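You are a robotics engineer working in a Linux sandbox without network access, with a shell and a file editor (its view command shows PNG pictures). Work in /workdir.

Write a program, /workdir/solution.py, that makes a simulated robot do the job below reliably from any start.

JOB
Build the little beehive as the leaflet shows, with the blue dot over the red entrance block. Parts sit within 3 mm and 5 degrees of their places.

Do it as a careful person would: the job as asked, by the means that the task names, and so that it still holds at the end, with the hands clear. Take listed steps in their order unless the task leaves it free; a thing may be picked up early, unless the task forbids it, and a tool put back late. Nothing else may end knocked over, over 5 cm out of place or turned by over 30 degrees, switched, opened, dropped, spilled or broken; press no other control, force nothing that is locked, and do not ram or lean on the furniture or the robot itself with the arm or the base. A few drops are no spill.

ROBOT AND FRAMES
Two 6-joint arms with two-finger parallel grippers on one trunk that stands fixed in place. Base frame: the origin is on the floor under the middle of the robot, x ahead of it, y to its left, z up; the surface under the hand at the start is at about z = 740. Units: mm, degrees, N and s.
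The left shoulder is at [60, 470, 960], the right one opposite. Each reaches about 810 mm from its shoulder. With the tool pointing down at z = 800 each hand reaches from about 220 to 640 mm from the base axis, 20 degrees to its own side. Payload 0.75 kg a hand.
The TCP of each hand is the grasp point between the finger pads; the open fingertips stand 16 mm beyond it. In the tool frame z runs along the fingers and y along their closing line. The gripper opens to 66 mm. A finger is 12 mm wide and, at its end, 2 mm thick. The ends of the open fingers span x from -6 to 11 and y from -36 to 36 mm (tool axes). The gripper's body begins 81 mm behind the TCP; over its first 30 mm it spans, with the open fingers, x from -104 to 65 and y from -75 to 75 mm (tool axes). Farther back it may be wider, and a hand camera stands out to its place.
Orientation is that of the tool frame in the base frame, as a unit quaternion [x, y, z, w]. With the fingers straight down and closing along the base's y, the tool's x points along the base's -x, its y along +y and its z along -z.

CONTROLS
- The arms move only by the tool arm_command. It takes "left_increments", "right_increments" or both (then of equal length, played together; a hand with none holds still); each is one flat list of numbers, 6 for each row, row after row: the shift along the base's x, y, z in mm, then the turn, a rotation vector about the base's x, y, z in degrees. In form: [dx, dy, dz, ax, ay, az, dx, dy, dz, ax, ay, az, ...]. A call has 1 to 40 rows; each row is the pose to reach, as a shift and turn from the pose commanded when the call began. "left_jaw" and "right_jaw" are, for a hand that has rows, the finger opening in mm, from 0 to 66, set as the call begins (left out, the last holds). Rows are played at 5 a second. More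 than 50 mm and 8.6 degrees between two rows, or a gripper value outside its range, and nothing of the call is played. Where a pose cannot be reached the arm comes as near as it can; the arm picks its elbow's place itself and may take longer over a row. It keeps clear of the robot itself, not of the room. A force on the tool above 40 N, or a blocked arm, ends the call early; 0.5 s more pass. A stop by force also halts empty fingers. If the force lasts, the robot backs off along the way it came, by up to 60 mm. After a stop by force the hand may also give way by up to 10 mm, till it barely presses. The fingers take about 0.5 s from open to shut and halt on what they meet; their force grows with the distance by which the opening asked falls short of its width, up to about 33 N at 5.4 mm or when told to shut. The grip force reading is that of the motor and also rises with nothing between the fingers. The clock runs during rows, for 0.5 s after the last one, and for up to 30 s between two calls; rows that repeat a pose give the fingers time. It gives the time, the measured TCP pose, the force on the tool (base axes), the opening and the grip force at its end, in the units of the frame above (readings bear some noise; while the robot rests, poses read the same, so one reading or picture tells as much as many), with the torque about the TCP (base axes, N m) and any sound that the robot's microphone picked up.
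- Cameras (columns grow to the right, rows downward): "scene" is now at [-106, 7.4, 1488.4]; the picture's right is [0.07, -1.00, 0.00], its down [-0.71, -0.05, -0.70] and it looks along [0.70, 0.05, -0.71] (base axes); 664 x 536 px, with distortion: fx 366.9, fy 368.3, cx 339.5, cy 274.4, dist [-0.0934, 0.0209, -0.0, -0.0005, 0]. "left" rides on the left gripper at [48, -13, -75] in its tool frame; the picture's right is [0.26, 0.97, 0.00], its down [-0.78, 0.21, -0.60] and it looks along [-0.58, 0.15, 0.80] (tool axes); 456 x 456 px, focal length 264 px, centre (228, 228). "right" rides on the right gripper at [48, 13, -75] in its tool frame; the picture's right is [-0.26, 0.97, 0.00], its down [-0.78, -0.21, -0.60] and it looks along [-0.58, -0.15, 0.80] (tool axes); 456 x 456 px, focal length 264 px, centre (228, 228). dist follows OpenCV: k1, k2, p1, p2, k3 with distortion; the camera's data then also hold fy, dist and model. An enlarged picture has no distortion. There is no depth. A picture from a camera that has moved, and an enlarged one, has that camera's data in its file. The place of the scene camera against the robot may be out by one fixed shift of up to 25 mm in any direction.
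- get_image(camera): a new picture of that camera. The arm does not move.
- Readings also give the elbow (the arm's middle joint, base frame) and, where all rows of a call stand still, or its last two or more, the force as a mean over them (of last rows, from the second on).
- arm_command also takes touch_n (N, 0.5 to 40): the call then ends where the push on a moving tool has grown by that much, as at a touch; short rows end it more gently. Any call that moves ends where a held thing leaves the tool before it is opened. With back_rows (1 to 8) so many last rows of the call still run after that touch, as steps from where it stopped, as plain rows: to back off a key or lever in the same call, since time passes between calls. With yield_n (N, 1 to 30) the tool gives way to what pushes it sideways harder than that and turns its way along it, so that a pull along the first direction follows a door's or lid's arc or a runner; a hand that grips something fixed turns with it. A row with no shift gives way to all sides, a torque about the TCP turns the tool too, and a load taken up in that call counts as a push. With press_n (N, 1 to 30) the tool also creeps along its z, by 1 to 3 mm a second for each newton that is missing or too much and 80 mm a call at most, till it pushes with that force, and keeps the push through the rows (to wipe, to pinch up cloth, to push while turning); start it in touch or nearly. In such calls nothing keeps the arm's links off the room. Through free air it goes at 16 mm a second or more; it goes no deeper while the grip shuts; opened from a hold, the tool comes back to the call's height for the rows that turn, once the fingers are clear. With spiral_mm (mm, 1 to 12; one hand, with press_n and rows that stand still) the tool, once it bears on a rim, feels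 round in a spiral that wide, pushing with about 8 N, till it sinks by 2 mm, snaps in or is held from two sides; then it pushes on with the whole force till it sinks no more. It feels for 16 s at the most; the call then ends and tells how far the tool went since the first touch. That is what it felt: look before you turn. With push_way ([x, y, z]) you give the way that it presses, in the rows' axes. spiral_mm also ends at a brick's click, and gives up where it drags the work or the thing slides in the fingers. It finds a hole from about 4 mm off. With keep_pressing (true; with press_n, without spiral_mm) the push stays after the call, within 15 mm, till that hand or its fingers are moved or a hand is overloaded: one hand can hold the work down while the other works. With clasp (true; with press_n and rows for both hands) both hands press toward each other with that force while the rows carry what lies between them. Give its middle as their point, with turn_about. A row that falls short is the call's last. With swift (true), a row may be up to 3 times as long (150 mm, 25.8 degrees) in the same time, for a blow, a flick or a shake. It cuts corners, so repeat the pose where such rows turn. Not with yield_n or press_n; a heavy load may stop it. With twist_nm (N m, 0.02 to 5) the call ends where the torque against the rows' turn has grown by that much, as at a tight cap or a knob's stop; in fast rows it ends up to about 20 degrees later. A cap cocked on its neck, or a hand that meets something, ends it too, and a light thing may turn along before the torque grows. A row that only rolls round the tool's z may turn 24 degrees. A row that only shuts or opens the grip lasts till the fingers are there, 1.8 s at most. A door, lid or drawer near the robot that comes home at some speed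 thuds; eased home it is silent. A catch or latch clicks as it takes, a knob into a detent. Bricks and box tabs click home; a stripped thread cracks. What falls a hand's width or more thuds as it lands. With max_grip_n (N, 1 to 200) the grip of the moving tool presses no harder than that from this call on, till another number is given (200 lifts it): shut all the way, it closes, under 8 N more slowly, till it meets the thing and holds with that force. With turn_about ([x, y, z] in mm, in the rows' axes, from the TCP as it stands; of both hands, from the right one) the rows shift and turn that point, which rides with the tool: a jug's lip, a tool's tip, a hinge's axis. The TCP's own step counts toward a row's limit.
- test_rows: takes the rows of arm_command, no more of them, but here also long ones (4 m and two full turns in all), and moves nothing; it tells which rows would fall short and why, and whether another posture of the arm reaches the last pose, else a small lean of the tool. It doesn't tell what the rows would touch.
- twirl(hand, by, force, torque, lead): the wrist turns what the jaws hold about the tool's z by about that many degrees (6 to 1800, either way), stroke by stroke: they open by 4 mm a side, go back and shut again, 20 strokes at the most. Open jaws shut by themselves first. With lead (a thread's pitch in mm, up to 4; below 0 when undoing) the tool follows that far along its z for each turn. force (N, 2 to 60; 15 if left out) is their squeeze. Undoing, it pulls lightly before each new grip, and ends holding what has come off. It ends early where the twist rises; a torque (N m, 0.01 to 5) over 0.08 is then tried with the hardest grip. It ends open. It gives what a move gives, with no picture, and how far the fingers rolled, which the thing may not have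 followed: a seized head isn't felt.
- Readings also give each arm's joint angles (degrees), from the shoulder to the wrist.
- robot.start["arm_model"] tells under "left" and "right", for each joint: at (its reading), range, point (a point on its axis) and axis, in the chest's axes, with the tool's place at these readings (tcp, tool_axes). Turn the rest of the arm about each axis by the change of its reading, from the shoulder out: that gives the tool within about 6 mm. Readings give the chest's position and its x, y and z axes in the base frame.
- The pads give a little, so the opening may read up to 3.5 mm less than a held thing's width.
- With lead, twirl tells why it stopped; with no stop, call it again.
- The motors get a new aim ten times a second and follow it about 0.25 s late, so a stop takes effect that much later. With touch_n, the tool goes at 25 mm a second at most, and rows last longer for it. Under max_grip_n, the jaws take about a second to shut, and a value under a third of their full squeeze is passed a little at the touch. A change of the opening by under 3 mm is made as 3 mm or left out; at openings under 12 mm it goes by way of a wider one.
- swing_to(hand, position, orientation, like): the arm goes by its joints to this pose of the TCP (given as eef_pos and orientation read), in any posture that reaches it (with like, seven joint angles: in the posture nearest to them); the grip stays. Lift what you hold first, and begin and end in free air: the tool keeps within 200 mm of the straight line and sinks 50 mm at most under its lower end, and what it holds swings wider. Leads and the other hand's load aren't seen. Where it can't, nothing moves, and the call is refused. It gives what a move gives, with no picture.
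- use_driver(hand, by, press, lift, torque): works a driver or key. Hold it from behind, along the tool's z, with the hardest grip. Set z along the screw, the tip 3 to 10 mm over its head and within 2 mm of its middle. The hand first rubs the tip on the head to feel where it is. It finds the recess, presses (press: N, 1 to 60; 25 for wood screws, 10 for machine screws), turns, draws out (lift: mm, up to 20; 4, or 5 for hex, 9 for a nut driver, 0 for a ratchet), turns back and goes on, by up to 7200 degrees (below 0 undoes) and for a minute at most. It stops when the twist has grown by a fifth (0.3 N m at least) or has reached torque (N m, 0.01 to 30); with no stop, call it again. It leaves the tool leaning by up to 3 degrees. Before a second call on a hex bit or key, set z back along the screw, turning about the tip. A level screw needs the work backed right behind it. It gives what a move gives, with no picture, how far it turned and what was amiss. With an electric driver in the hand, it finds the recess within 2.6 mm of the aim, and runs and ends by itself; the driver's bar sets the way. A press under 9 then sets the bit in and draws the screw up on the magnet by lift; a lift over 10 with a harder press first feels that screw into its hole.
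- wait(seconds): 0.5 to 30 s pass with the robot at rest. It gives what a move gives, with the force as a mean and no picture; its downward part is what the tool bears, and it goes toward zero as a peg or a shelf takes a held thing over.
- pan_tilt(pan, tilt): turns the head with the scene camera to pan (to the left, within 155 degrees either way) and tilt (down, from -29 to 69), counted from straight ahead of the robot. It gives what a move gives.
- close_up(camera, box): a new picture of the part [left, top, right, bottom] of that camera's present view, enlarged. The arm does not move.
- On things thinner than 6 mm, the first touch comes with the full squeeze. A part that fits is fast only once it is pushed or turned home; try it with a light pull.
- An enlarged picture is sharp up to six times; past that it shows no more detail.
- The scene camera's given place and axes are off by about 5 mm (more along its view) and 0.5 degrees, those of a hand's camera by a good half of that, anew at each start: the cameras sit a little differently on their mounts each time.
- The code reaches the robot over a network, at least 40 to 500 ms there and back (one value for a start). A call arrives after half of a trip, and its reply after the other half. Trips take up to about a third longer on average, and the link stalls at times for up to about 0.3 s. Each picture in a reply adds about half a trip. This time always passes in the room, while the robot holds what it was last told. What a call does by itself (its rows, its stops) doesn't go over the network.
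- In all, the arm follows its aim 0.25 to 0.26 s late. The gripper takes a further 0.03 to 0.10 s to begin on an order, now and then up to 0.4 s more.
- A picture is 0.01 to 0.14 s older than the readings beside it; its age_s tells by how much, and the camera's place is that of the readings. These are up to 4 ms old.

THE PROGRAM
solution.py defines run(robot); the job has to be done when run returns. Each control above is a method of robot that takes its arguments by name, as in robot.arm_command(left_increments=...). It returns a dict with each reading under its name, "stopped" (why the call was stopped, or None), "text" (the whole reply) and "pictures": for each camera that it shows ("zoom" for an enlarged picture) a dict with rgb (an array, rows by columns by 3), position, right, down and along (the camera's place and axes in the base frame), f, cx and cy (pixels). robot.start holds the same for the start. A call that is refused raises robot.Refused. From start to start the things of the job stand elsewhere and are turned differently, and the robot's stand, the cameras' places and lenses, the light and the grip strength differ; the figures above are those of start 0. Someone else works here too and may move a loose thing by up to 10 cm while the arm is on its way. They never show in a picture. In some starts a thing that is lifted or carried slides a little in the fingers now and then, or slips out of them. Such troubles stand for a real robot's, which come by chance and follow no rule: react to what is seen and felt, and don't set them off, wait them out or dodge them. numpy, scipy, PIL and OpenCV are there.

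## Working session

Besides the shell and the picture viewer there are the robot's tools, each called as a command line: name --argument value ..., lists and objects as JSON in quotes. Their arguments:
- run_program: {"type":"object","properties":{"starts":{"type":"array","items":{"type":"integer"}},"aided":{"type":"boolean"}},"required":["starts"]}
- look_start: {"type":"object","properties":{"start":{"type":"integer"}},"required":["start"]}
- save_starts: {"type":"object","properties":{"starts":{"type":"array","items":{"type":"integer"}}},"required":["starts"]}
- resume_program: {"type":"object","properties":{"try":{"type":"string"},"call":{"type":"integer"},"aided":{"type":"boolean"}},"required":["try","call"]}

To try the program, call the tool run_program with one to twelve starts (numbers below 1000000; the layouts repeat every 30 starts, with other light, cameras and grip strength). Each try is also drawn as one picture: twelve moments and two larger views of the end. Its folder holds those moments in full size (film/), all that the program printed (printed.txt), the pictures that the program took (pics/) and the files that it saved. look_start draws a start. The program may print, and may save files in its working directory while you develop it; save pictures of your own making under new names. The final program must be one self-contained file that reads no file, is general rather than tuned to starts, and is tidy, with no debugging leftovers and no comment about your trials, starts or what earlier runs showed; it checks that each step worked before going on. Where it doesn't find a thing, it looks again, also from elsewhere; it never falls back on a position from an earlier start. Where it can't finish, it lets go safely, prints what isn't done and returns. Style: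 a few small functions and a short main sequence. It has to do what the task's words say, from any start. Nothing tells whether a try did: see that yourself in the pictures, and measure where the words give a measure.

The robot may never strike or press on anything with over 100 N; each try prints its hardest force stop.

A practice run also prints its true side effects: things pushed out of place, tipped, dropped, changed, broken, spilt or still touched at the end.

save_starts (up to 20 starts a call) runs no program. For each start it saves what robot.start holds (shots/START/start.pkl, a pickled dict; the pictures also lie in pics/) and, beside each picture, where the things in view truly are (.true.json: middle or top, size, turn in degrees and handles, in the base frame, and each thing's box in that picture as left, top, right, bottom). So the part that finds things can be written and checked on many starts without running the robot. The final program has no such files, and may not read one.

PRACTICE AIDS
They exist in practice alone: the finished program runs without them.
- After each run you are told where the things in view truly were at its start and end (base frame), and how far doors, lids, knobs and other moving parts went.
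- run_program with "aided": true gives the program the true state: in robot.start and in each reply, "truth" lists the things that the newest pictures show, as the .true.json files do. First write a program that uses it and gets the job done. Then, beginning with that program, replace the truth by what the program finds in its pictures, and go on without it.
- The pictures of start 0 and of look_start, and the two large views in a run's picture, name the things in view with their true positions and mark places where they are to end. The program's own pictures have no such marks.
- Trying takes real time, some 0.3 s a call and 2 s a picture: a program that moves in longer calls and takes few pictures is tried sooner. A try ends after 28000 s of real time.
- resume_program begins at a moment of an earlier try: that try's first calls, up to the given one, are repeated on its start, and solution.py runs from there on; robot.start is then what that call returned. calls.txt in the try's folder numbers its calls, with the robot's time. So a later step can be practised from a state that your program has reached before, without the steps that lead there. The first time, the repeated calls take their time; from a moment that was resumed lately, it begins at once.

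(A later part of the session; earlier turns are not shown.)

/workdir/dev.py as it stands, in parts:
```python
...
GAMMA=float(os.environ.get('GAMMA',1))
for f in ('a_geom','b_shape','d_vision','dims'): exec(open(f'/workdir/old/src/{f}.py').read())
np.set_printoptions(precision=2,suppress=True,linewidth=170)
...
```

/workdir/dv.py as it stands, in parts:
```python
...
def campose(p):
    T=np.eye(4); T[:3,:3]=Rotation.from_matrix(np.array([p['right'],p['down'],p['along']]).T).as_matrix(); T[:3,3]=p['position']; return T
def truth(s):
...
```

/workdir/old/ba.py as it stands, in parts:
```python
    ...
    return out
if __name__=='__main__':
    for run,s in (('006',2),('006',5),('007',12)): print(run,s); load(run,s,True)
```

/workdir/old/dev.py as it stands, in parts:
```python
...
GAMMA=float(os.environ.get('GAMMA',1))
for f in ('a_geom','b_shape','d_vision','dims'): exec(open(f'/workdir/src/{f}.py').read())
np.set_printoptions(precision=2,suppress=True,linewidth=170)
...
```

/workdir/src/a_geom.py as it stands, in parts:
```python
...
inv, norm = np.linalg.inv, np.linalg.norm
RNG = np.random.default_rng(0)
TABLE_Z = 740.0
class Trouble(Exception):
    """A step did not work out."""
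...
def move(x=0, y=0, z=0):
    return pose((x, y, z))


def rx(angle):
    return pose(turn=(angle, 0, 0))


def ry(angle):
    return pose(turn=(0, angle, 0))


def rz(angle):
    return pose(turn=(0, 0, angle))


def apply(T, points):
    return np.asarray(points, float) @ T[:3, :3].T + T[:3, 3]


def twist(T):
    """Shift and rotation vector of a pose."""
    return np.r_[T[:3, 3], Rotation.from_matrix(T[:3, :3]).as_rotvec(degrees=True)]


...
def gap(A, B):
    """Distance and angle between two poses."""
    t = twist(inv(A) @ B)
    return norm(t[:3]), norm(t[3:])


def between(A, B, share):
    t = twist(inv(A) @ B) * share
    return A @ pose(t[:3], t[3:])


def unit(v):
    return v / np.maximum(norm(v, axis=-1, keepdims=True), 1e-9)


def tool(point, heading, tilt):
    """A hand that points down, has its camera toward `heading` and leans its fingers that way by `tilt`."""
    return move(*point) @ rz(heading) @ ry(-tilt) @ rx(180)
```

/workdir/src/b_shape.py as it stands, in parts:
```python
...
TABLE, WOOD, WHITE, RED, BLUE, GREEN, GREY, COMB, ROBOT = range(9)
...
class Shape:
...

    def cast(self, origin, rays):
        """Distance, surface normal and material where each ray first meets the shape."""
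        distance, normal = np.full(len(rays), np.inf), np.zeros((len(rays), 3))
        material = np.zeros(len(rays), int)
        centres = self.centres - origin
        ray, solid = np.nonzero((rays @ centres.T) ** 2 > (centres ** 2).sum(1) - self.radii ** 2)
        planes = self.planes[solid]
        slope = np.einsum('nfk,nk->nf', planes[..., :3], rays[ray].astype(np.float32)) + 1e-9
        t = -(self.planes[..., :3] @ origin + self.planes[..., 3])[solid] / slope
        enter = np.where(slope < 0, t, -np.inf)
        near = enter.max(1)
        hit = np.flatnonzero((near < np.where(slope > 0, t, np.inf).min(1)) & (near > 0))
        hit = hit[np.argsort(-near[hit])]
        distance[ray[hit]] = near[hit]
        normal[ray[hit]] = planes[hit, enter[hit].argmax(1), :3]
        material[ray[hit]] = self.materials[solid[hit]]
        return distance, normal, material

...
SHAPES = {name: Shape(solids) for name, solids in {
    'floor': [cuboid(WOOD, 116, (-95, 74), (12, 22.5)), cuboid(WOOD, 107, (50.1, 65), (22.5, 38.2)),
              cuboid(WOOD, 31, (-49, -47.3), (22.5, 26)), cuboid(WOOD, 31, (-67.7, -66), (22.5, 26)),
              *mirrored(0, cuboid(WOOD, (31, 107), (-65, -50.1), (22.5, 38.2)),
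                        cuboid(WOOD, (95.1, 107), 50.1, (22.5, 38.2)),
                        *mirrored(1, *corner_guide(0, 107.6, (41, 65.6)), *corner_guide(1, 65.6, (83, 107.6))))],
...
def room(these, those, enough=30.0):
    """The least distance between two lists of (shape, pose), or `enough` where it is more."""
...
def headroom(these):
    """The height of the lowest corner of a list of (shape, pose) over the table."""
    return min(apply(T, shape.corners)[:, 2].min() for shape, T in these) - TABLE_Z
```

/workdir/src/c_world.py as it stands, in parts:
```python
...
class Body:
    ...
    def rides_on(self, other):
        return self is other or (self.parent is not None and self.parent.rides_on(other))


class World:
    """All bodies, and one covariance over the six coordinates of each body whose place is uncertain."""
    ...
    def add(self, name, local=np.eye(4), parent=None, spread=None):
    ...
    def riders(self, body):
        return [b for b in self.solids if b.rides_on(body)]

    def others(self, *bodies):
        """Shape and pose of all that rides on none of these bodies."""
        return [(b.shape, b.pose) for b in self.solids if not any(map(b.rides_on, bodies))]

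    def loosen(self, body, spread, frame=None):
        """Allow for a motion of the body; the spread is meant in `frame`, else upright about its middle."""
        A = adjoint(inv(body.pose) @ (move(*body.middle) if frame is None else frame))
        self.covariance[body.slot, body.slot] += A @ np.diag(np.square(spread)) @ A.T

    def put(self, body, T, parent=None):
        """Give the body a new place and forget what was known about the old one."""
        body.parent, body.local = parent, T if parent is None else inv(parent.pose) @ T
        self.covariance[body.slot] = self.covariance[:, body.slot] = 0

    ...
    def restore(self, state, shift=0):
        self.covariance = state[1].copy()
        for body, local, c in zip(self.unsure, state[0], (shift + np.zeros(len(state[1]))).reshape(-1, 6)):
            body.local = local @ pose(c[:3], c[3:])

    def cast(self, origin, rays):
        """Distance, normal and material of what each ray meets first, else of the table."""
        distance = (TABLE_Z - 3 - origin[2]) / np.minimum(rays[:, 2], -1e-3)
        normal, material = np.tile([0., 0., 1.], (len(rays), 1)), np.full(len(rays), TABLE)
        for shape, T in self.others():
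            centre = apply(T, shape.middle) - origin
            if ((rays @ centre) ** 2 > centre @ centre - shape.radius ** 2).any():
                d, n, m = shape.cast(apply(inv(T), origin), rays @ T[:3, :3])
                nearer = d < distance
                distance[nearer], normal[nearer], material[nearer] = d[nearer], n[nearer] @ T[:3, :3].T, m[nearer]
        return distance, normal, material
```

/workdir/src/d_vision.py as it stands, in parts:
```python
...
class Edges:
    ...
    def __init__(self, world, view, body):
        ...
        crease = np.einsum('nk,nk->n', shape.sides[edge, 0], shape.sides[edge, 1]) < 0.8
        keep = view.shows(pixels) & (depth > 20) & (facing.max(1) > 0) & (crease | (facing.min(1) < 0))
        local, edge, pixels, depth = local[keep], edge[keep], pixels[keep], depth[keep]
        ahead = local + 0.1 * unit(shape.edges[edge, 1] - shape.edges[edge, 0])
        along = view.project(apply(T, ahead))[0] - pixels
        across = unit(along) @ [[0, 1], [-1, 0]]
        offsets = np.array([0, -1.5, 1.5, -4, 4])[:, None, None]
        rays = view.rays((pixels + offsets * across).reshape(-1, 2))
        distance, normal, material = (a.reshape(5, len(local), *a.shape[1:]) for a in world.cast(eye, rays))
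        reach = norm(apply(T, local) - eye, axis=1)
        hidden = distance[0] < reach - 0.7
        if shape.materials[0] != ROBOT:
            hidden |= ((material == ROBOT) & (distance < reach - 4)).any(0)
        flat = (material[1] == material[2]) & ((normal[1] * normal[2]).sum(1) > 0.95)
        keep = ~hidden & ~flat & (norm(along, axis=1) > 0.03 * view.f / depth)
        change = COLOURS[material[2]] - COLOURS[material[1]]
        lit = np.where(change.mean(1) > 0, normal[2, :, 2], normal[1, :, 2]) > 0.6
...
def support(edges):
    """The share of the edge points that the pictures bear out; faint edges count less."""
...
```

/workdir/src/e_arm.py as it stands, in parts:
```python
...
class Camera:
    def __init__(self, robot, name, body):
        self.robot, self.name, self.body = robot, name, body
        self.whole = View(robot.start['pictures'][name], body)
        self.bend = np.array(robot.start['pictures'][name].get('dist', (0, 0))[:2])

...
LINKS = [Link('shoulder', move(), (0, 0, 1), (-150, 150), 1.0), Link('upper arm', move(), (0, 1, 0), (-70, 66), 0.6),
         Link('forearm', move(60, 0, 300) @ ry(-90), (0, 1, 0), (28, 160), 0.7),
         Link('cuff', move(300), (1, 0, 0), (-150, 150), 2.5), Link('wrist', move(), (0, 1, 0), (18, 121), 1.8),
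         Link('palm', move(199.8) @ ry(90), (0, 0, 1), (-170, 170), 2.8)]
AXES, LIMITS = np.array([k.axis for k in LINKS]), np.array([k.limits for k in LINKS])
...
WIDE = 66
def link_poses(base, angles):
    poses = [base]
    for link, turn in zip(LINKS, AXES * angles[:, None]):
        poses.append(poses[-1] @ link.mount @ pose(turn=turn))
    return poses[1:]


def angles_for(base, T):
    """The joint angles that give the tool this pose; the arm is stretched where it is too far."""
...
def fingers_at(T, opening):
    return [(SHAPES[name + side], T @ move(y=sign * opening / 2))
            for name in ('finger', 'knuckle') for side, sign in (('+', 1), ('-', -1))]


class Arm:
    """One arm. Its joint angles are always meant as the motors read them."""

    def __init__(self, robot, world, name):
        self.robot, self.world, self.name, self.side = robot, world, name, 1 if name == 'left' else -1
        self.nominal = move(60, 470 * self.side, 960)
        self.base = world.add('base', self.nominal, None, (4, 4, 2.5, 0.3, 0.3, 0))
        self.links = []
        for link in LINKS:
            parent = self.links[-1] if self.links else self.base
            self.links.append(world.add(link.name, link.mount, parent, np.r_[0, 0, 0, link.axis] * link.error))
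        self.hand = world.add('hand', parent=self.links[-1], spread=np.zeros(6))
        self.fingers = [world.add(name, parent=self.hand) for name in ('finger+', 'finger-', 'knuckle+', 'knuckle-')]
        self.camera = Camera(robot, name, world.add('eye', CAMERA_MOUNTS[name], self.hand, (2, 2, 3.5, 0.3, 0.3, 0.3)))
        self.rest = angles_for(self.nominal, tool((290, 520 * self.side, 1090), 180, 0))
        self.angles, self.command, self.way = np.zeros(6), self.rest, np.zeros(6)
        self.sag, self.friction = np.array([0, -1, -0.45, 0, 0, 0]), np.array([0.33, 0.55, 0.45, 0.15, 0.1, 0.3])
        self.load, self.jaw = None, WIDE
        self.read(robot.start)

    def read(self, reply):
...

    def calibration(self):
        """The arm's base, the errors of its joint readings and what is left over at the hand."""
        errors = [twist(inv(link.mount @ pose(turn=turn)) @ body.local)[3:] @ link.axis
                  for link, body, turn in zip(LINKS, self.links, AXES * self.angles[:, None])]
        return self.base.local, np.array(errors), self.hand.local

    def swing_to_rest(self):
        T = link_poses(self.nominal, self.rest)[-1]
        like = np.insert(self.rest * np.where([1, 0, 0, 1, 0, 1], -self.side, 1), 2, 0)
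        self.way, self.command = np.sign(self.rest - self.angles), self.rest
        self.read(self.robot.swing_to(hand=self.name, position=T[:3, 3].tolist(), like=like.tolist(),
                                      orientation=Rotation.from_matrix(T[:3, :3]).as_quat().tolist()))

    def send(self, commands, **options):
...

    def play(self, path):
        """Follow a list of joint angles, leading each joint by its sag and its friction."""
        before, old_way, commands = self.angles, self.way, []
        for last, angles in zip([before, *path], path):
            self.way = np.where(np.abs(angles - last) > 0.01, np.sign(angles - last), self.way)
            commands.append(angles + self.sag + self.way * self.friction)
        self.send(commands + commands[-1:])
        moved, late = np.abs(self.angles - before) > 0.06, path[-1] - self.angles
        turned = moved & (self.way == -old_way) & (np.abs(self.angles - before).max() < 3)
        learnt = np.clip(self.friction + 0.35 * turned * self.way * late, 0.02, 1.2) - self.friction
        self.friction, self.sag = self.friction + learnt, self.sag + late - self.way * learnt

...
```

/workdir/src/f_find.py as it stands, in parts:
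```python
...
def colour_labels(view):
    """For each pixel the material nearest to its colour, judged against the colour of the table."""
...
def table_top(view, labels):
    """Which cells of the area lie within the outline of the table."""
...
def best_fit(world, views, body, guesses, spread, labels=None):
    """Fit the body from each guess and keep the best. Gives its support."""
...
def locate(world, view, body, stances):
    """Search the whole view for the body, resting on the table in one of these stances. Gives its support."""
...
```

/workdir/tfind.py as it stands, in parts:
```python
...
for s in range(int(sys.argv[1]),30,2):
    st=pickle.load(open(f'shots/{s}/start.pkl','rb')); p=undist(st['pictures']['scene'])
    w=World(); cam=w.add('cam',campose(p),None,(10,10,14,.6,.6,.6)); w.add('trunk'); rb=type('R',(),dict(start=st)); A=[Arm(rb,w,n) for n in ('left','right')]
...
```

```bash
cd /workdir && python - <<'E'
s=open('src/e_arm.py').read()
a=s.index("    def calibration(self):"); b=s.index("    def swing_to_rest")
s=s[:a]+s[b:]
s=s.replace('''class Arm:
''','''class Reach:
    """An arm's geometry as it is now believed to be, for trying out postures."""

    def __init__(self, arm):
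        self.arm, self.base, self.rest_error = arm, arm.base.local, arm.hand.local
        self.errors = np.array([twist(inv(link.mount @ pose(turn=turn)) @ body.local)[3:] @ link.axis
                                for link, body, turn in zip(LINKS, arm.links, AXES * arm.angles[:, None])])

    def angles(self, T):
        return angles_for(self.base, T @ inv(self.rest_error)) - self.errors

    def pose(self, angles):
        return link_poses(self.base, angles + self.errors)[-1] @ self.rest_error

    def limbs(self, angles):
        return [(SHAPES[k.name], T) for k, T in zip(LINKS, link_poses(self.base, angles + self.errors))][2:]

    def solids(self, angles):
        T, load = self.pose(angles), self.arm.load
        return self.limbs(angles) + fingers_at(T, self.arm.opening) + ([(load.shape, T @ load.local)] if load else [])

    def strain(self, *poses):
        """How awkward it is to go through these tool poses; infinite where the arm cannot."""
        angles = np.array([self.angles(T) for T in poses])
        spare = np.minimum(angles - LIMITS[:, 0], LIMITS[:, 1] - angles).min(0)
        if spare.min() < 0 or np.ptp(angles, axis=0).max() > 70:
            return np.inf
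        return 2.5 * np.exp(-spare / (10, 5, 14, 15, 9, 5)).sum()


class Arm:
''')
a=s.index("    def play(self")
s=s[:a]+'''    def play(self, path, free=True):
        """Follow a list of joint angles, leading each joint by its sag and its friction, learnt in free air."""
        before, old_way, commands = self.angles, self.way, []
        for last, angles in zip([before, *path], path):
            self.way = np.where(np.abs(angles - last) > 0.01, np.sign(angles - last), self.way)
            commands.append(angles + self.sag + self.way * self.friction)
        self.send(commands + commands[-1:])
        if free:
            moved, late = np.abs(self.angles - before), path[-1] - self.angles
            turned = (moved > 0.06) & (self.way == -old_way) & (moved.max() < 3)
            learnt = np.clip(self.friction + 0.3 * turned * self.way * late, 0.02, 1.2) - self.friction
            self.friction, self.sag = self.friction + learnt, self.sag + late - self.way * learnt

    def line(self, T, step=10, free=True):
        reach, start = Reach(self), self.hand.pose
        distance, angle = gap(start, T)
        path = [reach.angles(between(start, T, share)) for share in eased(max(distance / step, angle / 2))]
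        if np.abs(np.diff([self.angles, *path], axis=0)).max() > 12:
            raise Trouble(f'the {self.name} arm cannot go straight there')
        self.play(path, free)

    def settle(self, T, tolerance=0.5):
        """Nudge the joints until the tool has this pose."""
        for _ in range(7):
            distance, angle = gap(self.hand.pose, T)
            if distance < tolerance and angle < 0.7 * tolerance:
                break
            missing = Reach(self).angles(T) - self.angles
            self.play([self.angles + missing * (np.abs(missing) > (0.02, 0.025, 0.03, 0.08, 0.06, 0.12))])

    def grip(self, jaw):
        self.send([self.command] * 3, **{self.name + '_jaw': float(jaw)})


'''
s=s.replace("self.load, self.jaw = None, WIDE","self.load = None")
open('src/e_arm.py','w').write(s)
s=open('src/a_geom.py').read()
s=s.replace('''def unit(v):''','''def eased(length):
    """Shares of a way of this many steps, with a gentle start and end."""
    t = np.linspace(0, 1, int(1.4 * length) + 2)[1:]
    return t - 0.06 * np.sin(2 * np.pi * t)


def unit(v):''')
open('src/a_geom.py','w').write(s)
E
cat > src/g_plan.py <<'E'
# ---------------------------------------------------------------- planning

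Hold = namedtuple('Hold', 'point heading width jaw tilt cost')
HOLDS = {
    'block': [Hold((0, 0, 12), 0, 15, 32, 50, 0), Hold((0, 0, 11.5), 90, 60, 66, 50, 2)],
    'box': [Hold((4, y, 95), 0, 7.2, 26, 30, 0) for y in (-61.4, 61.4)],
    'screen': [Hold((0, y, 110), 90, 5, 24, 60, abs(y) / 30) for y in (0, -45, 45)],
    'feeder': [Hold((0, 0, 104), 0, 4, 22, 20, 0), *[Hold((0, y, 98), 90, 36, 56, 70, 1) for y in (0, -34, 34)]],
    'frame': [Hold((0, 0, 96.5), 90, 8, 24, 50, 0), *[Hold((0, y, 83), 90, 20, 33, 60, 1) for y in (-46, 46)]],
    'board': [Hold((0, 0, 19), heading, 24, 44, 50, 0) for heading in range(0, 180, 15)],
    'roof': [Hold((0, 0, 66), 0, 16.4, 36, 40, 0)],
}
PAD = move(3.5, 0, 10)
BACK = move(z=-50)
Grasp = namedtuple('Grasp', 'local width jaw cost')
Visit = namedtuple('Visit', 'cost reach grasp place')
Plan = namedtuple('Plan', 'cost take meeting leave')


def grasps(part):
    """Tool poses on a part, in its frame. Leaning a little, with the camera on top, shows the most."""
    for hold, turn in product(HOLDS[part.name], (0, 180)):
        for tilt in range(-hold.tilt, hold.tilt + 1, 10):
            T = tool(hold.point, hold.heading + turn, tilt) @ inv(PAD)
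            if room(fingers_at(T, hold.jaw) + [(SHAPES['palm'], T)], [(part.shape, np.eye(4))], 2) > 0.8:
                yield Grasp(T, hold.width, hold.jaw, hold.cost + ((tilt - 10) / 40) ** 2)


def lift_for(world, part, T):
    """How far a part has to rise from pose T to be clear of all that stands close by."""
    near = [other for other in world.others(part) if other[0].materials[0] != ROBOT and other[0] is not SHAPES['leaflet']
            and room([(part.shape, T)], [other]) < 30]
    top = max([apply(U, shape.corners)[:, 2].max() for shape, U in near], default=TABLE_Z)
    return move(z=top - TABLE_Z - headroom([(part.shape, T)]) + 22)


def stations(T, grasp, lift):
    return [T @ grasp.local, T @ grasp.local @ BACK, lift @ T @ grasp.local]


def has_room(reach, poses, jaw, obstacles):
    for T in (*poses, between(poses[0], poses[1], 0.4)):
        fingers, limbs = fingers_at(T, jaw), reach.limbs(reach.angles(T))
        for solids, margin in ((fingers[:2], 1), (fingers[2:] + limbs, 7)):
            if min(headroom(solids), room(solids, obstacles, margin)) < margin:
                return False
    return True


def visits(rig, part, places, choices):
    """Those choices of (reach, grasp) with which the part can be taken from or left at one of the places."""
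    obstacles, found = rig.world.others(part, *[arm.base for arm in rig.arms]), []
    for T in places:
        lift = lift_for(rig.world, part, T)
        for reach, grasp in choices:
            poses = stations(T, grasp, lift)
            cost = reach.strain(*poses) + grasp.cost / 2
            if cost < np.inf and has_room(reach, poses, grasp.jaw, obstacles):
                found.append(Visit(cost, reach, grasp, T))
    return sorted(found, key=lambda visit: visit.cost)


def direct_plans(takes, leaves):
    return [Plan(a.cost + b.cost, a, None, b) for a, b in product(takes, leaves)
            if a.reach is b.reach and a.grasp is b.grasp]


def meeting_plans(rig, part, takes, leaves):
    """Plans in which one hand passes the part to the other in the air."""
    obstacles, plans = rig.world.others(part, *[arm.base for arm in rig.arms]), []
    pairs = [(a, b) for a, b in product(takes, leaves) if a.reach is not b.reach]
    for a, b in sorted(pairs, key=lambda pair: pair[0].cost + pair[1].cost):
        hands = [fingers_at(g.local, g.jaw) + [(SHAPES['palm'], g.local)] for g in (a.grasp, b.grasp)]
        if len(plans) >= 5 or room(*hands) < HAND_GAP:
            continue
        options = []
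        for x, y, yaw, lean in product((290, 370), (-70, 0, 70), range(0, 360, 20), (-20, 0, 20)):
            T = move(x, y, 1050) @ rx(lean) @ rz(yaw) @ move(z=-part.shape.high[2])
            cost = sum(v.reach.strain(*stations(T, v.grasp, move())[:2]) for v in (a, b))
            options.append((cost + abs(lean) / 100 + abs(y) / 700, T))
        for cost, T in sorted(options, key=lambda option: option[0])[:12]:
            limbs = [v.reach.limbs(v.reach.angles(T @ v.grasp.local)) for v in (a, b)]
            if cost < np.inf and room(*limbs) >= HAND_GAP and room([(part.shape, T), *limbs[0], *limbs[1]], obstacles) >= 25:
                plans.append(Plan(a.cost + b.cost + cost + 2, a, T, b))
                break
    return plans


def stopover_plans(rig, part, takes, leaves):
    """Plans that first set the part down on a free spot of the table, from where it can be taken better."""
    obstacles, plans = rig.world.others(part, *[arm.base for arm in rig.arms]), []
    spots = [move(x, y, TABLE_Z) @ rz(yaw)
             for x, y, yaw in RNG.permutation(list(product(range(240, 600, 25), range(-300, 450, 25), range(0, 360, 15))))]
    for T in spots:
        if len(plans) < 25 and rig.on_table(apply(T, part.shape.corners)) and room([(part.shape, T)], obstacles) > 18:
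            for onward in visits(rig, part, [T], [(v.reach, v.grasp) for v in leaves[:12]])[:1]:
                there = direct_plans(takes, visits(rig, part, [T], [(v.reach, v.grasp) for v in takes[:12]]))
                plans += [plan._replace(cost=plan.cost + onward.cost + 4) for plan in there[:1]]
    return plans


def choose_plan(rig, part, places):
    """The best way to bring a part to one of these poses, or else a step nearer to that."""
    choices = list(product(map(Reach, rig.arms), grasps(part)))
    takes, leaves = visits(rig, part, [part.pose], choices), visits(rig, part, places, choices)
    plans = direct_plans(takes, leaves)
    for more, worth in ((meeting_plans, 4), (stopover_plans, 8)):
        if takes and leaves and all(plan.cost > worth for plan in plans):
            plans += more(rig, part, takes, leaves)
    if not plans:
        raise Trouble(f'no hand can bring the {part.name} to its place')
    return min(plans, key=lambda plan: plan.cost)


def spaced(reach, corners):
    """Joint angles along a chain of postures, as far apart as the rows of a call may be."""
    fine = np.vstack([np.linspace(a, b, 16) for a, b in zip(corners, corners[1:])])
    poses = [reach.pose(angles) for angles in fine]
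    way = np.cumsum([0] + [max(np.divide(gap(A, B), (32, 5.5))) + 1e-6 for A, B in zip(poses, poses[1:])])
    return list(np.transpose([np.interp(eased(way[-1]) * way[-1], way, column) for column in fine.T]))


def detours(reach, start, goal):
    """Chains of postures from start to goal, the plainest first."""
    def raised(angles, height):
        T = reach.pose(angles)
        inward = 0.3 * height * unit((reach.base - T)[:2, 3])
        higher = reach.angles(move(*inward, height) @ T)
        return np.clip(angles + (higher - angles + 180) % 360 - 180, *LIMITS.T)

    yield [start, goal]
    for height in (40, 90, 160):
        up, over = raised(start, height), raised(goal, height)
        yield from ([start, up, goal], [start, over, goal], [start, up, over, goal])
    for size in np.linspace(10, 40, 60):
        up, over = raised(start, RNG.uniform(0, 120)), raised(goal, RNG.uniform(0, 120))
        yield [start, up, np.clip((up + over) / 2 + RNG.normal(0, size, 6), *LIMITS.T), over, goal]


def travel(arm, goal):
    """Go through free air to these joint angles."""
    reach, obstacles = Reach(arm), arm.world.others(arm.base)

    def clearance(angles):
        solids = reach.solids(angles)
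        return min(room(solids, obstacles, 25), headroom(solids))

    ends = [(angles, clearance(angles) - 3) for angles in (arm.angles, goal)]
    for corners in detours(reach, arm.angles, goal):
        path = spaced(reach, corners)
        if all(clearance(q) >= min(22, *[least + 0.4 * norm(q - end) for end, least in ends]) for q in RNG.permutation(path)):
            return arm.play(path)
    raise Trouble(f'the {arm.name} arm finds no free way')


def viewpoint(rig, arm, points, keep_off=()):
    """Joint angles from which this arm's camera sees the points best, from another side than the scene camera."""
    reach, centre, options = Reach(arm), np.mean(points, axis=0), []
    obstacles = rig.world.others(arm.base) + list(keep_off)
    scene_way = unit(centre - rig.scene.body.pose[:3, 3])
    for heading, tilt, distance, roll in product(range(0, 360, 20), (30, 45, 60, 75), (250, 330, 420, 520), (-50, 0, 50)):
        T = tool(centre, heading, tilt - 15) @ rz(roll) @ move(z=-distance) @ ry(15) @ move(-48, 0, 75)
        way = unit(centre - apply(T, (48, 0, -75)))
        options.append((reach.strain(T) + distance / 500 - norm(np.cross(way, scene_way))
                        + norm(reach.angles(T) - arm.angles) / 600, T))
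    best = (np.inf, arm.rest)
    for cost, T in sorted(options, key=lambda option: option[0]):
        if cost < best[0]:
            solids, eye = reach.solids(reach.angles(T)), apply(T, (48, 0, -75))
            if min(headroom(solids), room(solids, obstacles, 50)) >= 50:
                hidden = cast(obstacles, eye, unit(points - eye))[0] < norm(points - eye, axis=1) - 3
                best = min(best, (cost + 3 * hidden.mean(), reach.angles(T)), key=lambda option: option[0])
    return best[1]


E
python - <<'E'
s=open('/workdir/src/g_plan.py').read()
s=s.replace("BACK = move(z=-50)\n","BACK = move(z=-50)\nHAND_GAP = 20\n")
open('/workdir/src/g_plan.py','w').write(s)
s=open('/workdir/src/c_world.py').read()
a=s.index("    def cast(self")
body=s[a:]; s=s[:a].rstrip()+"\n\n\n"
open('/workdir/src/c_world.py','w').write(s)
import textwrap
body=textwrap.dedent(body).replace("def cast(self, origin","def cast(solids, origin").replace("self.others()","solids").replace("of what each ray meets first, else of the table","of what each ray meets first in a list of (shape, pose), else of the table")
open('/workdir/src/b_shape.py','a').write(body)
for f in ('d_vision','f_find'):
    s=open(f'/workdir/src/{f}.py').read().replace("world.cast(","cast(world.others(), "); open(f'/workdir/src/{f}.py','w').write(s)
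E
cat > src/h_skill.py <<'E'
# ---------------------------------------------------------------- looking

ON_TABLE = np.array([1, 1, 0.05, 0.02, 0.02, 0.5])
IN_SLOT = np.array([1, 1, 0.3, 0.3, 1, 0.5])
IN_HAND = np.array([1, 0.15, 1, 0.5, 1.2, 0.4])
LOOKOUTS = [((400, 360, 1040), 60, 30), ((390, 200, 1040), -110, 30), ((330, 140, 1030), 10, 40),
            ((330, 120, 1020), 180, 20), ((500, 150, 1050), -80, 25), ((540, 400, 1050), -60, 25)]
SEEN, CLEARLY_SEEN = 0.3, 0.48


class Rig:
    """The robot, and the things of the job."""

    def __init__(self, robot):
        self.world = world = World()
        world.add('trunk')
        self.arms = [Arm(robot, world, name) for name in ('left', 'right')]
        for arm in self.arms[::-1]:
            arm.swing_to_rest()
        robot.pan_tilt(pan=5, tilt=52)
        picture = robot.get_image(camera='scene')['pictures']['scene']
        turn = Rotation.from_matrix(np.transpose([picture[k] for k in ('right', 'down', 'along')])).as_rotvec(degrees=True)
        self.scene = Camera(robot, 'scene', world.add('eye', pose(picture['position'], turn), None, (11, 11, 13, 0.5, 0.5, 0.5)))
        self.things = {name: world.add(name, NOWHERE, None, np.zeros(6))
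                       for name in ('roof', 'feeder', 'leaflet', 'box', 'rack', 'floor', 'board', 'block')}
        self.things['screen'] = world.add('screen', move(100, 0, 12) @ ry(2), self.things['rack'], 2 * IN_SLOT)
        self.frames = [world.add('frame', move(x, 0, 12), self.things['rack'], IN_SLOT) for x in range(60, -101, -40)]
        self.table = None

    def other(self, arm):
        return self.arms[arm is self.arms[0]]

    def on_table(self, points):
        cells = np.clip((points[:, :2] - AREA[0, 0]) / CELL, 0, np.array(AREA.shape[:2]) - 1).astype(int)
        return self.table[cells[:, 0], cells[:, 1]].all()


def outline_of(*bodies):
    return np.vstack([apply(body.pose, body.shape.points) for body in bodies])


def views_of(points, cameras):
    return [view for view in (camera.view(points) for camera in cameras) if view]


def track(world, views, body, spread, frame=None):
    """Fit a body that should be near its believed place, and farther off if it is not. Gives its support."""
    start, results = world.state(), []
    for factor, doubt in ((1, 0), (3, 0.02), (8, 0.05)):
        world.restore(start)
        world.loosen(body, factor * spread, frame)
        results.append((fit(world, views, world.riders(body)) - doubt, world.state()))
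        if results[-1][0] > CLEARLY_SEEN:
            break
    borne, state = max(results, key=lambda result: result[0])
    world.restore(state if borne > SEEN else start)
    return borne


def go_to_lookout(arm, lookout):
    (x, y, z), heading, tilt = lookout
    travel(arm, Reach(arm).angles(tool((x, y * arm.side, z), heading * arm.side, tilt)))


def vantages(rig):
    """The scene camera with both arms out of its way, then the hand cameras from place to place."""
    for arm in rig.arms:
        retire(arm)
    yield rig.scene
    for arm in rig.arms:
        for lookout in LOOKOUTS[::-1]:
            go_to_lookout(arm, lookout)
            yield arm.camera
        retire(arm)


def retire(arm):
    if np.abs(arm.angles - arm.rest).max() > 5:
        travel(arm, arm.rest)


def spot(rig, camera, view, body):
    """Look for a body all over one view, and make sure of it in an enlarged one."""
    yaws = range(-130, -49, 10) if body.name == 'leaflet' else range(0, 360, 12)
    if locate(rig.world, view, body, [rz(yaw) for yaw in yaws]) > 0.15:
        views = views_of(outline_of(*rig.world.riders(body)), [camera])
        guesses = [body.pose, body.pose @ rz(180)][:1 + (body.name in ('floor', 'box'))]
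        if best_fit(rig.world, views, body, guesses, 6 * ON_TABLE) > SEEN:
            return True
    rig.world.put(body, NOWHERE)
    return False


def find(rig, body):
    if not any(spot(rig, camera, camera.view(), body) for camera in vantages(rig)):
        raise Trouble(f'the {body.name} is nowhere to be seen')


def calibrate(rig, arm):
    """Learn where the hand camera sits from the fingers, and the arm's errors from the things on the table."""
    world = rig.world
    things = [b for b in (*rig.things.values(), *rig.frames) if b.name != 'leaflet']
    for lookout in LOOKOUTS[:4]:
        go_to_lookout(arm, lookout)
        views = [arm.camera.view()]
        for bodies in (arm.fingers[:2], things):
            start = world.state()
            for _ in range(4):
                if fit(world, views, bodies) > CLEARLY_SEEN:
                    break
                world.restore(start)
    retire(arm)


def survey(rig):
    view = rig.scene.view()
    rig.table = cv2.erode(table_top(view, colour_labels(view)), np.ones((9, 9)))
    missing = [body for body in rig.things.values() if not spot(rig, rig.scene, view, body)]
    for arm in rig.arms:
        calibrate(rig, arm)
    for body in missing:
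        find(rig, body)


# ---------------------------------------------------------------- handling

def make_way(arm, solids):
    if room(Reach(arm).solids(arm.angles), solids, 60) < 60:
        retire(arm)


def swept(visit, part, poses):
    """What the arm and the part take up at these tool poses."""
    return [solid for T in poses for solid in (*visit.reach.limbs(visit.reach.angles(T)), *fingers_at(T, visit.grasp.jaw),
                                               (part.shape, T @ inv(visit.grasp.local)))]


def watch_load(rig, arm, views, factor):
    """See how the part lies in the fingers."""
    part = arm.load
    if arm.opening < arm.held_width - 2.5 or track(rig.world, views, part, factor * IN_HAND, arm.hand.pose @ PAD) < SEEN:
        raise Trouble(f'the {part.name} is not in the {arm.name} hand as it should be')


def watch_part(rig, part, cameras):
    """See where a part is, whether it stands on the table, sits in something or is held."""
    views = views_of(outline_of(part), cameras)
    holder = next((arm for arm in rig.arms if arm.load is part), None)
    if holder:
        return watch_load(rig, holder, views, 1.5)
    stand = next(body for body in rig.world.unsure if body.parent is None and part.rides_on(body))
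    if track(rig.world, views, stand, ON_TABLE) < SEEN or (part.parent and track(rig.world, views, part, IN_SLOT) < SEEN):
        raise Trouble(f'the {part.name} is not where it was')


def close_on(rig, arm, part, grasp, cameras):
    """Bring the open hand to the part, steered by the cameras, and shut it."""
    arm.grip(grasp.jaw)
    travel(arm, Reach(arm).angles(part.pose @ grasp.local @ BACK))
    expected = part.pose
    for back in (move(z=-24), move()):
        watch_part(rig, part, cameras)
        if max(np.divide(gap(expected, part.pose), (15, 10))) > 1:
            raise Trouble(f'the {part.name} has moved')
        arm.line(part.pose @ grasp.local @ back)
        arm.settle(part.pose @ grasp.local @ back, 0.7)
    arm.grip(0)
    if not grasp.width - 4 < arm.opening < grasp.width + 3:
        raise Trouble(f'the {arm.name} hand missed the {part.name}')


def take_up(rig, arm, part):
    arm.load, arm.held_width = part, arm.opening
    rig.world.put(part, part.pose, arm.hand)
    rig.world.loosen(part, (0.7, 1, 0.7, 2, 1, 1.5), arm.hand.pose @ PAD)


def let_go(arm, grasp):
    arm.grip(min(grasp.jaw, grasp.width + 14))
    arm.load = None
    arm.line(arm.hand.pose @ BACK)


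def pick(rig, part, visit):
    arm, lift = visit.reach.arm, lift_for(rig.world, part, part.pose)
    make_way(rig.other(arm), swept(visit, part, stations(part.pose, visit.grasp, lift)))
    close_on(rig, arm, part, visit.grasp, [arm.camera, rig.scene])
    take_up(rig, arm, part)
    arm.line(lift @ arm.hand.pose)


def hand_over(rig, part, plan):
    giver, taker = plan.take.reach.arm, plan.leave.reach.arm
    make_way(taker, swept(plan.take, part, [plan.meeting @ plan.take.grasp.local]))
    travel(giver, Reach(giver).angles(plan.meeting @ inv(part.local)))
    close_on(rig, taker, part, plan.leave.grasp, [taker.camera, rig.scene])
    take_up(rig, taker, part)
    let_go(giver, plan.take.grasp)


def aim(rig, arm, seat, height, factor):
    """Hold the part at this height over its seat, as the three cameras see the two."""
    part = arm.load
    for _ in range(3):
        points = np.vstack([outline_of(part), apply(seat.pose(max(0, height - 50)), part.shape.points)])
        views = views_of(points, [arm.camera, rig.other(arm).camera, rig.scene])
        if seat.on and track(rig.world, views, rig.things['floor'], 0.5 * ON_TABLE) < SEEN:
            raise Trouble('the hive is not where it was')
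        watch_load(rig, arm, views, factor)
        goal, factor = seat.pose(height) @ inv(part.local), 0.3
        far = max(np.divide(gap(arm.hand.pose, goal), (3, 1.5))) > 1
        arm.line(goal, 5)
        arm.settle(goal, 0.4)
        if not far:
            break


def sink(arm, seat, height):
    """Lower the part to this height over its seat; tells whether it got there."""
    while True:
        now = (inv(seat.pose()) @ arm.load.pose)[2, 3]
        goal = height if now - height < 24 else now - 18
        arm.line(seat.pose(goal) @ inv(arm.load.local), 4)
        if (inv(seat.pose()) @ arm.load.pose)[2, 3] > goal + 3:
            return False
        if goal == height:
            return True


def insert(rig, arm, seat):
    """Lower the part into its seat, lining it up above each height at which it could catch."""
    for _ in range(4):
        aim(rig, arm, seat, seat.gates[0] + 7, 1)
        for gate in seat.gates:
            if not sink(arm, seat, gate + 3):
                break
            arm.settle(seat.pose(gate + 3) @ inv(arm.load.local), 0.4)
            if not sink(arm, seat, max(gate - 6, -1)):
                break
        else:
            if sink(arm, seat, -0.5):
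                return
        arm.line(seat.pose(seat.gates[0] + 10) @ inv(arm.load.local), 5)
    raise Trouble(f'the {arm.load.name} does not go into its place')


def place(rig, part, visit, seat):
    arm, lift = visit.reach.arm, lift_for(rig.world, part, seat.pose())
    watcher, solids = rig.other(arm), swept(visit, part, stations(seat.pose(), visit.grasp, lift))
    points = apply(seat.pose(seat.gates[0] + 7), part.shape.points)
    travel(watcher, viewpoint(rig, watcher, points, [solid for solid in solids if solid[0] is not part.shape]))
    travel(arm, Reach(arm).angles(lift @ seat.pose() @ inv(part.local)))
    aim(rig, arm, seat, lift[2, 3], 2)
    sink(arm, seat, seat.gates[0] + 7)
    insert(rig, arm, seat)
    rig.world.put(part, part.pose, seat.on)
    rig.world.loosen(part, (1, 1, 1, 0.7, 0.7, 0.7))
    let_go(arm, visit.grasp)
    watch_part(rig, part, [arm.camera, watcher.camera, rig.scene])


E
cat > src/i_main.py <<'E'
# ---------------------------------------------------------------- the job

class Seat(namedtuple('Seat', 'on local gates')):
    """A part's place on another body (or on the table), and the heights over it at which the part could catch."""

    def pose(self, height=0):
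        return move(z=height) @ (self.on.pose if self.on else np.eye(4)) @ self.local


def is_seated(part, seats):
    return any(max(np.divide(gap(seat.pose() @ move(*part.shape.middle), part.pose @ move(*part.shape.middle)), (2.6, 3.5))) < 1
               for seat in seats)


def fit_part(rig, part, seat):
    """Bring one part to its seat and see that it sits there."""
    seats = [seat] if part.name == 'box' else [seat, seat._replace(local=seat.local @ rz(180))]
    for _ in range(3):
        places = [s.pose() for s in seats]
        plan = choose_plan(rig, part, places)
        target = next((s for s, T in zip(seats, places) if T is plan.leave.place), Seat(None, plan.leave.place, [0]))
        pick(rig, part, plan.take)
        if plan.meeting is not None:
            hand_over(rig, part, plan)
        place(rig, part, plan.leave, target)
        if is_seated(part, seats):
            return
    raise Trouble(f'the {part.name} does not sit in its place')


def leaflet_steps(rig):
    things = rig.things
    floor, box = things['floor'], things['box']
    return [(things['block'], Seat(floor, move(0, -57.5, 22.5), [15.7])),
            (box, Seat(floor, move(z=38.2), [14])),
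            (things['screen'], Seat(box, move(50, 0, -15.7), [110, 84])),
            (things['feeder'], Seat(box, move(74.5, 0, -15.7), [126, 100])),
            *[(frame, Seat(box, move(32 - 28 * k, 0, 5.2), [26])) for k, frame in enumerate(rig.frames)],
            (things['board'], Seat(box, move(z=106), [4])),
            (things['roof'], Seat(box, move(z=100), [16]))]


def run(robot):
    rig = Rig(robot)
    survey(rig)
    for part, seat in leaflet_steps(rig):
        fit_part(rig, part, seat)
    for arm in rig.arms:
        retire(arm)
E
cat > tplan.py <<'E'
exec(open('dv.py').read())
def fake_rig(s):
    st=pickle.load(open(f'shots/{s}/start.pkl','rb')); rig=Rig.__new__(Rig); w=rig.world=World(); w.add('trunk'); rb=type('R',(),dict(start=st))
    rig.arms=[Arm(rb,w,n) for n in ('left','right')]
    rig.scene=Camera(rb,'scene',w.add('eye',campose(st['pictures']['scene'])))
    TR=truth(s); names=[n for n,T in TR]
    if 'block' not in names: TR.append(('block',move(205,180,740)@rz(80)))
    B=[w.add(n,T,None,np.zeros(6)) for n,T in TR]; rig.things={b.name:b for b in B}
    rig.frames=sorted([b for b in B if b.name=='frame'],key=lambda b:b.pose[1,3])
    rig.table=np.uint8((AREA[...,0]>rig.things['board'].pose[0,3]-100))
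    return rig
def gdesc(v):
    G=v.grasp.local; return f"{v.reach.arm.name[0]}{np.degrees(np.arcsin(G[2,0])):.0f}/{v.grasp.width:.0f}"
if __name__=='__main__':
  for s in range(int(sys.argv[1]),30,2):
    rig=fake_rig(s); out=[]; t=time.time()
    for part,seat in leaflet_steps(rig):
        seats=[seat] if part.name=='box' else [seat,seat._replace(local=seat.local@rz(180))]; places=[x.pose() for x in seats]
        for k in range(3):
            try: p=choose_plan(rig,part,places)
            except Trouble: out.append(part.name+' ***'); break
            out.append(f"{part.name[:2]} {p.cost:.1f} {gdesc(p.take)}"+('>'+gdesc(p.leave) if p.meeting is not None else ''))
            if any(T is p.leave.place for T in places): break
            out[-1]+=' STOP'; rig.world.put(part,p.leave.place)
        rig.world.put(part,seat.pose(),seat.on)
    print(s,round(time.time()-t),' | '.join(out),flush=True)
E
(timeout 570 python tplan.py 0 > o1.txt 2>&1 &); timeout 570 python tplan.py 1 > o2.txt 2>&1; cat o1.txt o2.txt
```

```text
0 12 block *** | bo 0.3 l10/7 | sc 5.5 r30/5>l-40/5 | feeder *** | frame *** | fr 3.5 r20/20>l40/8 | fr 3.5 r20/20>l40/8 | fr 3.6 r40/20>l30/8 | frame *** | bo 2.8 r40/24 | ro 0.7 l30/16
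2 33 bl 0.5 l10/15 | bo 0.2 l10/7 | sc 4.2 r40/5>l30/5 | feeder *** | frame *** | fr 3.5 r30/20>l40/8 | fr 3.7 r40/20>l30/8 | fr 4.6 r50/20>l20/8 | frame *** | bo 0.8 l20/24 | ro 0.4 l20/16
4 57 bl 0.4 l10/15 | bo 0.2 l0/7 | sc 5.0 r30/5>l-40/5 | fe 5.6 r-20/4 STOP | fe 0.7 l-10/4 | frame *** | fr 3.4 r20/20>l40/8 | fr 3.4 r30/20>l40/8 | fr 3.5 r40/20>l30/8 | frame *** | bo 0.5 l10/24 | ro 1.3 l-10/16
6 62 bl 2.3 l-30/15 | bo 0.1 l10/7 | sc 6.2 r60/5>l-20/5 | feeder *** | frame *** | fr 4.6 r50/20>l-20/8 | fr 4.2 r50/20>l20/8 | fr 4.0 r50/20>l20/8 | frame *** | bo 1.7 r40/24 | ro 0.4 l20/16
8 30 bl 0.3 l0/15 | bo 0.2 l10/7 | sc 7.5 r30/5>l-40/5 | fe 4.6 r10/4 STOP | fe 2.6 l-20/4 | frame *** | fr 5.7 r20/20>l40/8 | fr 4.2 r20/20>l40/8 | fr 3.8 r20/20>l40/8 | frame *** | bo 3.7 r40/24 | ro 0.8 l10/16
10 95 bl 0.8 l20/15 | bo 0.5 l-10/7 | sc 5.9 r30/5>l-40/5 | feeder *** | frame *** | fr 3.5 r20/20>l40/8 | fr 3.2 r40/8 | fr 1.5 r40/8 | frame *** | bo 0.7 r30/24 | ro 0.5 l20/16
12 65 bl 1.7 l-20/15 | bo 0.3 l10/7 | sc 6.0 r30/5>l-40/5 | fe 4.3 r10/4 STOP | fe 1.2 l-20/4 | frame *** | fr 3.5 r20/20>l40/8 | fr 3.4 r20/20>l40/8 | fr 3.4 r20/20>l40/8 | frame *** | bo 1.1 r30/24 | ro 0.7 l20/16
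14 108 bl 6.9 l-10/60 STOP | bl 0.3 l0/15 | bo 0.2 l10/7 | sc 6.5 r30/5>l-40/5 | fe 4.7 r10/4 STOP | fe 0.6 l10/4 | frame *** | fr 3.7 r20/20>l40/8 | fr 3.7 r20/20>l40/8 | fr 3.7 r20/20>l40/8 | frame *** | bo 1.7 r30/24 | ro 0.6 l20/16
16 12 bl 0.2 l10/15 | bo 0.2 l10/7 | sc 1.4 r-20/5 | fe 2.1 r-10/4 | frame *** | fr 2.3 r-20/8 | fr 2.7 r30/8 | fr 3.4 r30/8 | frame *** | bo 0.5 r30/24 | ro 1.0 l40/16
1 26 bl 0.5 l0/15 | bo 0.7 l-10/7 | sc 1.0 r20/5 | fe 4.4 r10/4 STOP | fe 1.9 l-10/4 | frame *** | fr 2.3 r30/8 | fr 2.4 r40/8 | fr 2.6 r40/8 | frame *** | bo 0.6 r30/24 | ro 0.9 l30/16
3 12 bl 0.2 l10/15 | bo 0.3 l10/7 | sc 5.3 r30/5>l-40/5 | feeder *** | frame *** | fr 4.1 r40/20>l30/8 | fr 4.1 r40/20>l30/8 | fr 4.1 r50/20>l-20/8 | frame *** | bo 1.3 l30/24 | ro 1.2 l40/16
5 96 bl 0.4 l0/15 | bo 0.2 l10/7 | sc 6.3 r30/5>l-40/5 | feeder *** | frame *** | fr 3.6 r20/20>l40/8 | fr 3.5 r20/20>l40/8 | fr 3.4 r20/20>l40/8 | frame *** | bo 1.6 r40/24 | ro 0.7 l20/16
7 15 bl 0.2 l10/15 | bo 0.2 l10/7 | sc 5.1 r-40/5 | feeder *** | frame *** | fr 3.7 r20/20>l40/8 | fr 3.5 r20/20>l40/8 | fr 3.5 r20/20>l40/8 | frame *** | bo 1.0 r30/24 | ro 0.8 l30/16
9 44 bl 0.3 l0/15 | bo 0.4 l-10/7 | sc 5.2 r50/5>l20/5 | fe 5.0 r10/4 STOP | fe 0.4 l0/4 | frame *** | fr 3.5 r20/20>l40/8 | fr 3.4 r20/20>l40/8 | fr 3.4 r20/20>l40/8 | frame *** | bo 1.1 l20/24 | ro 0.7 l20/16
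11 27 bl 0.8 l10/15 | bo 0.3 l10/7 | sc 4.3 r40/5>l30/5 | fe 6.4 r-10/36 STOP | fe 1.7 l-20/4 | frame *** | fr 3.3 r20/20>l40/8 | fr 3.4 r30/20>l40/8 | fr 2.2 l40/8 | frame *** | bo 1.1 l30/24 | ro 0.6 l20/16
13 98 bl 0.6 l20/15 | bo 0.1 l10/7 | sc 4.0 r50/5>l20/5 | fe 6.5 r20/36 STOP | fe 0.5 l10/4 | frame *** | fr 3.8 l40/8 | fr 2.2 l30/8 | fr 1.7 l20/8 | frame *** | bo 0.3 l10/24 | ro 0.3 l20/16
15 95 block *** | bo 0.2 l10/7 | sc 5.2 r30/5>l-40/5 | feeder *** | frame *** | fr 3.4 r20/20>l40/8 | fr 3.4 r20/20>l40/8 | fr 3.4 r30/20>l40/8 | frame *** | bo 1.2 l30/24 | ro 1.0 l20/16
17 15 bl 0.3 l10/15 | bo 0.3 l0/7 | sc 6.9 r30/5>l-40/5 | feeder *** | frame *** | fr 6.3 r20/20>l40/8 | fr 4.8 r20/20>l40/8 | fr 4.6 r20/20>l40/8 | frame *** | bo 1.3 r40/24 | ro 0.7 l30/16
19 85 bl 6.3 l20/60 STOP | bl 0.2 l10/15 | bo 0.2 l10/7 | sc 4.5 r0/5 STOP | sc 0.5 l20/5 | fe 4.5 r10/4 STOP | fe 1.2 l-20/4 | frame *** | fr 4.0 r20/20>l40/8 | fr 3.8 r20/20>l40/8 | fr 3.8 r20/20>l40/8 | frame *** | bo 1.5 l30/24 | ro 0.7 l20/16
```

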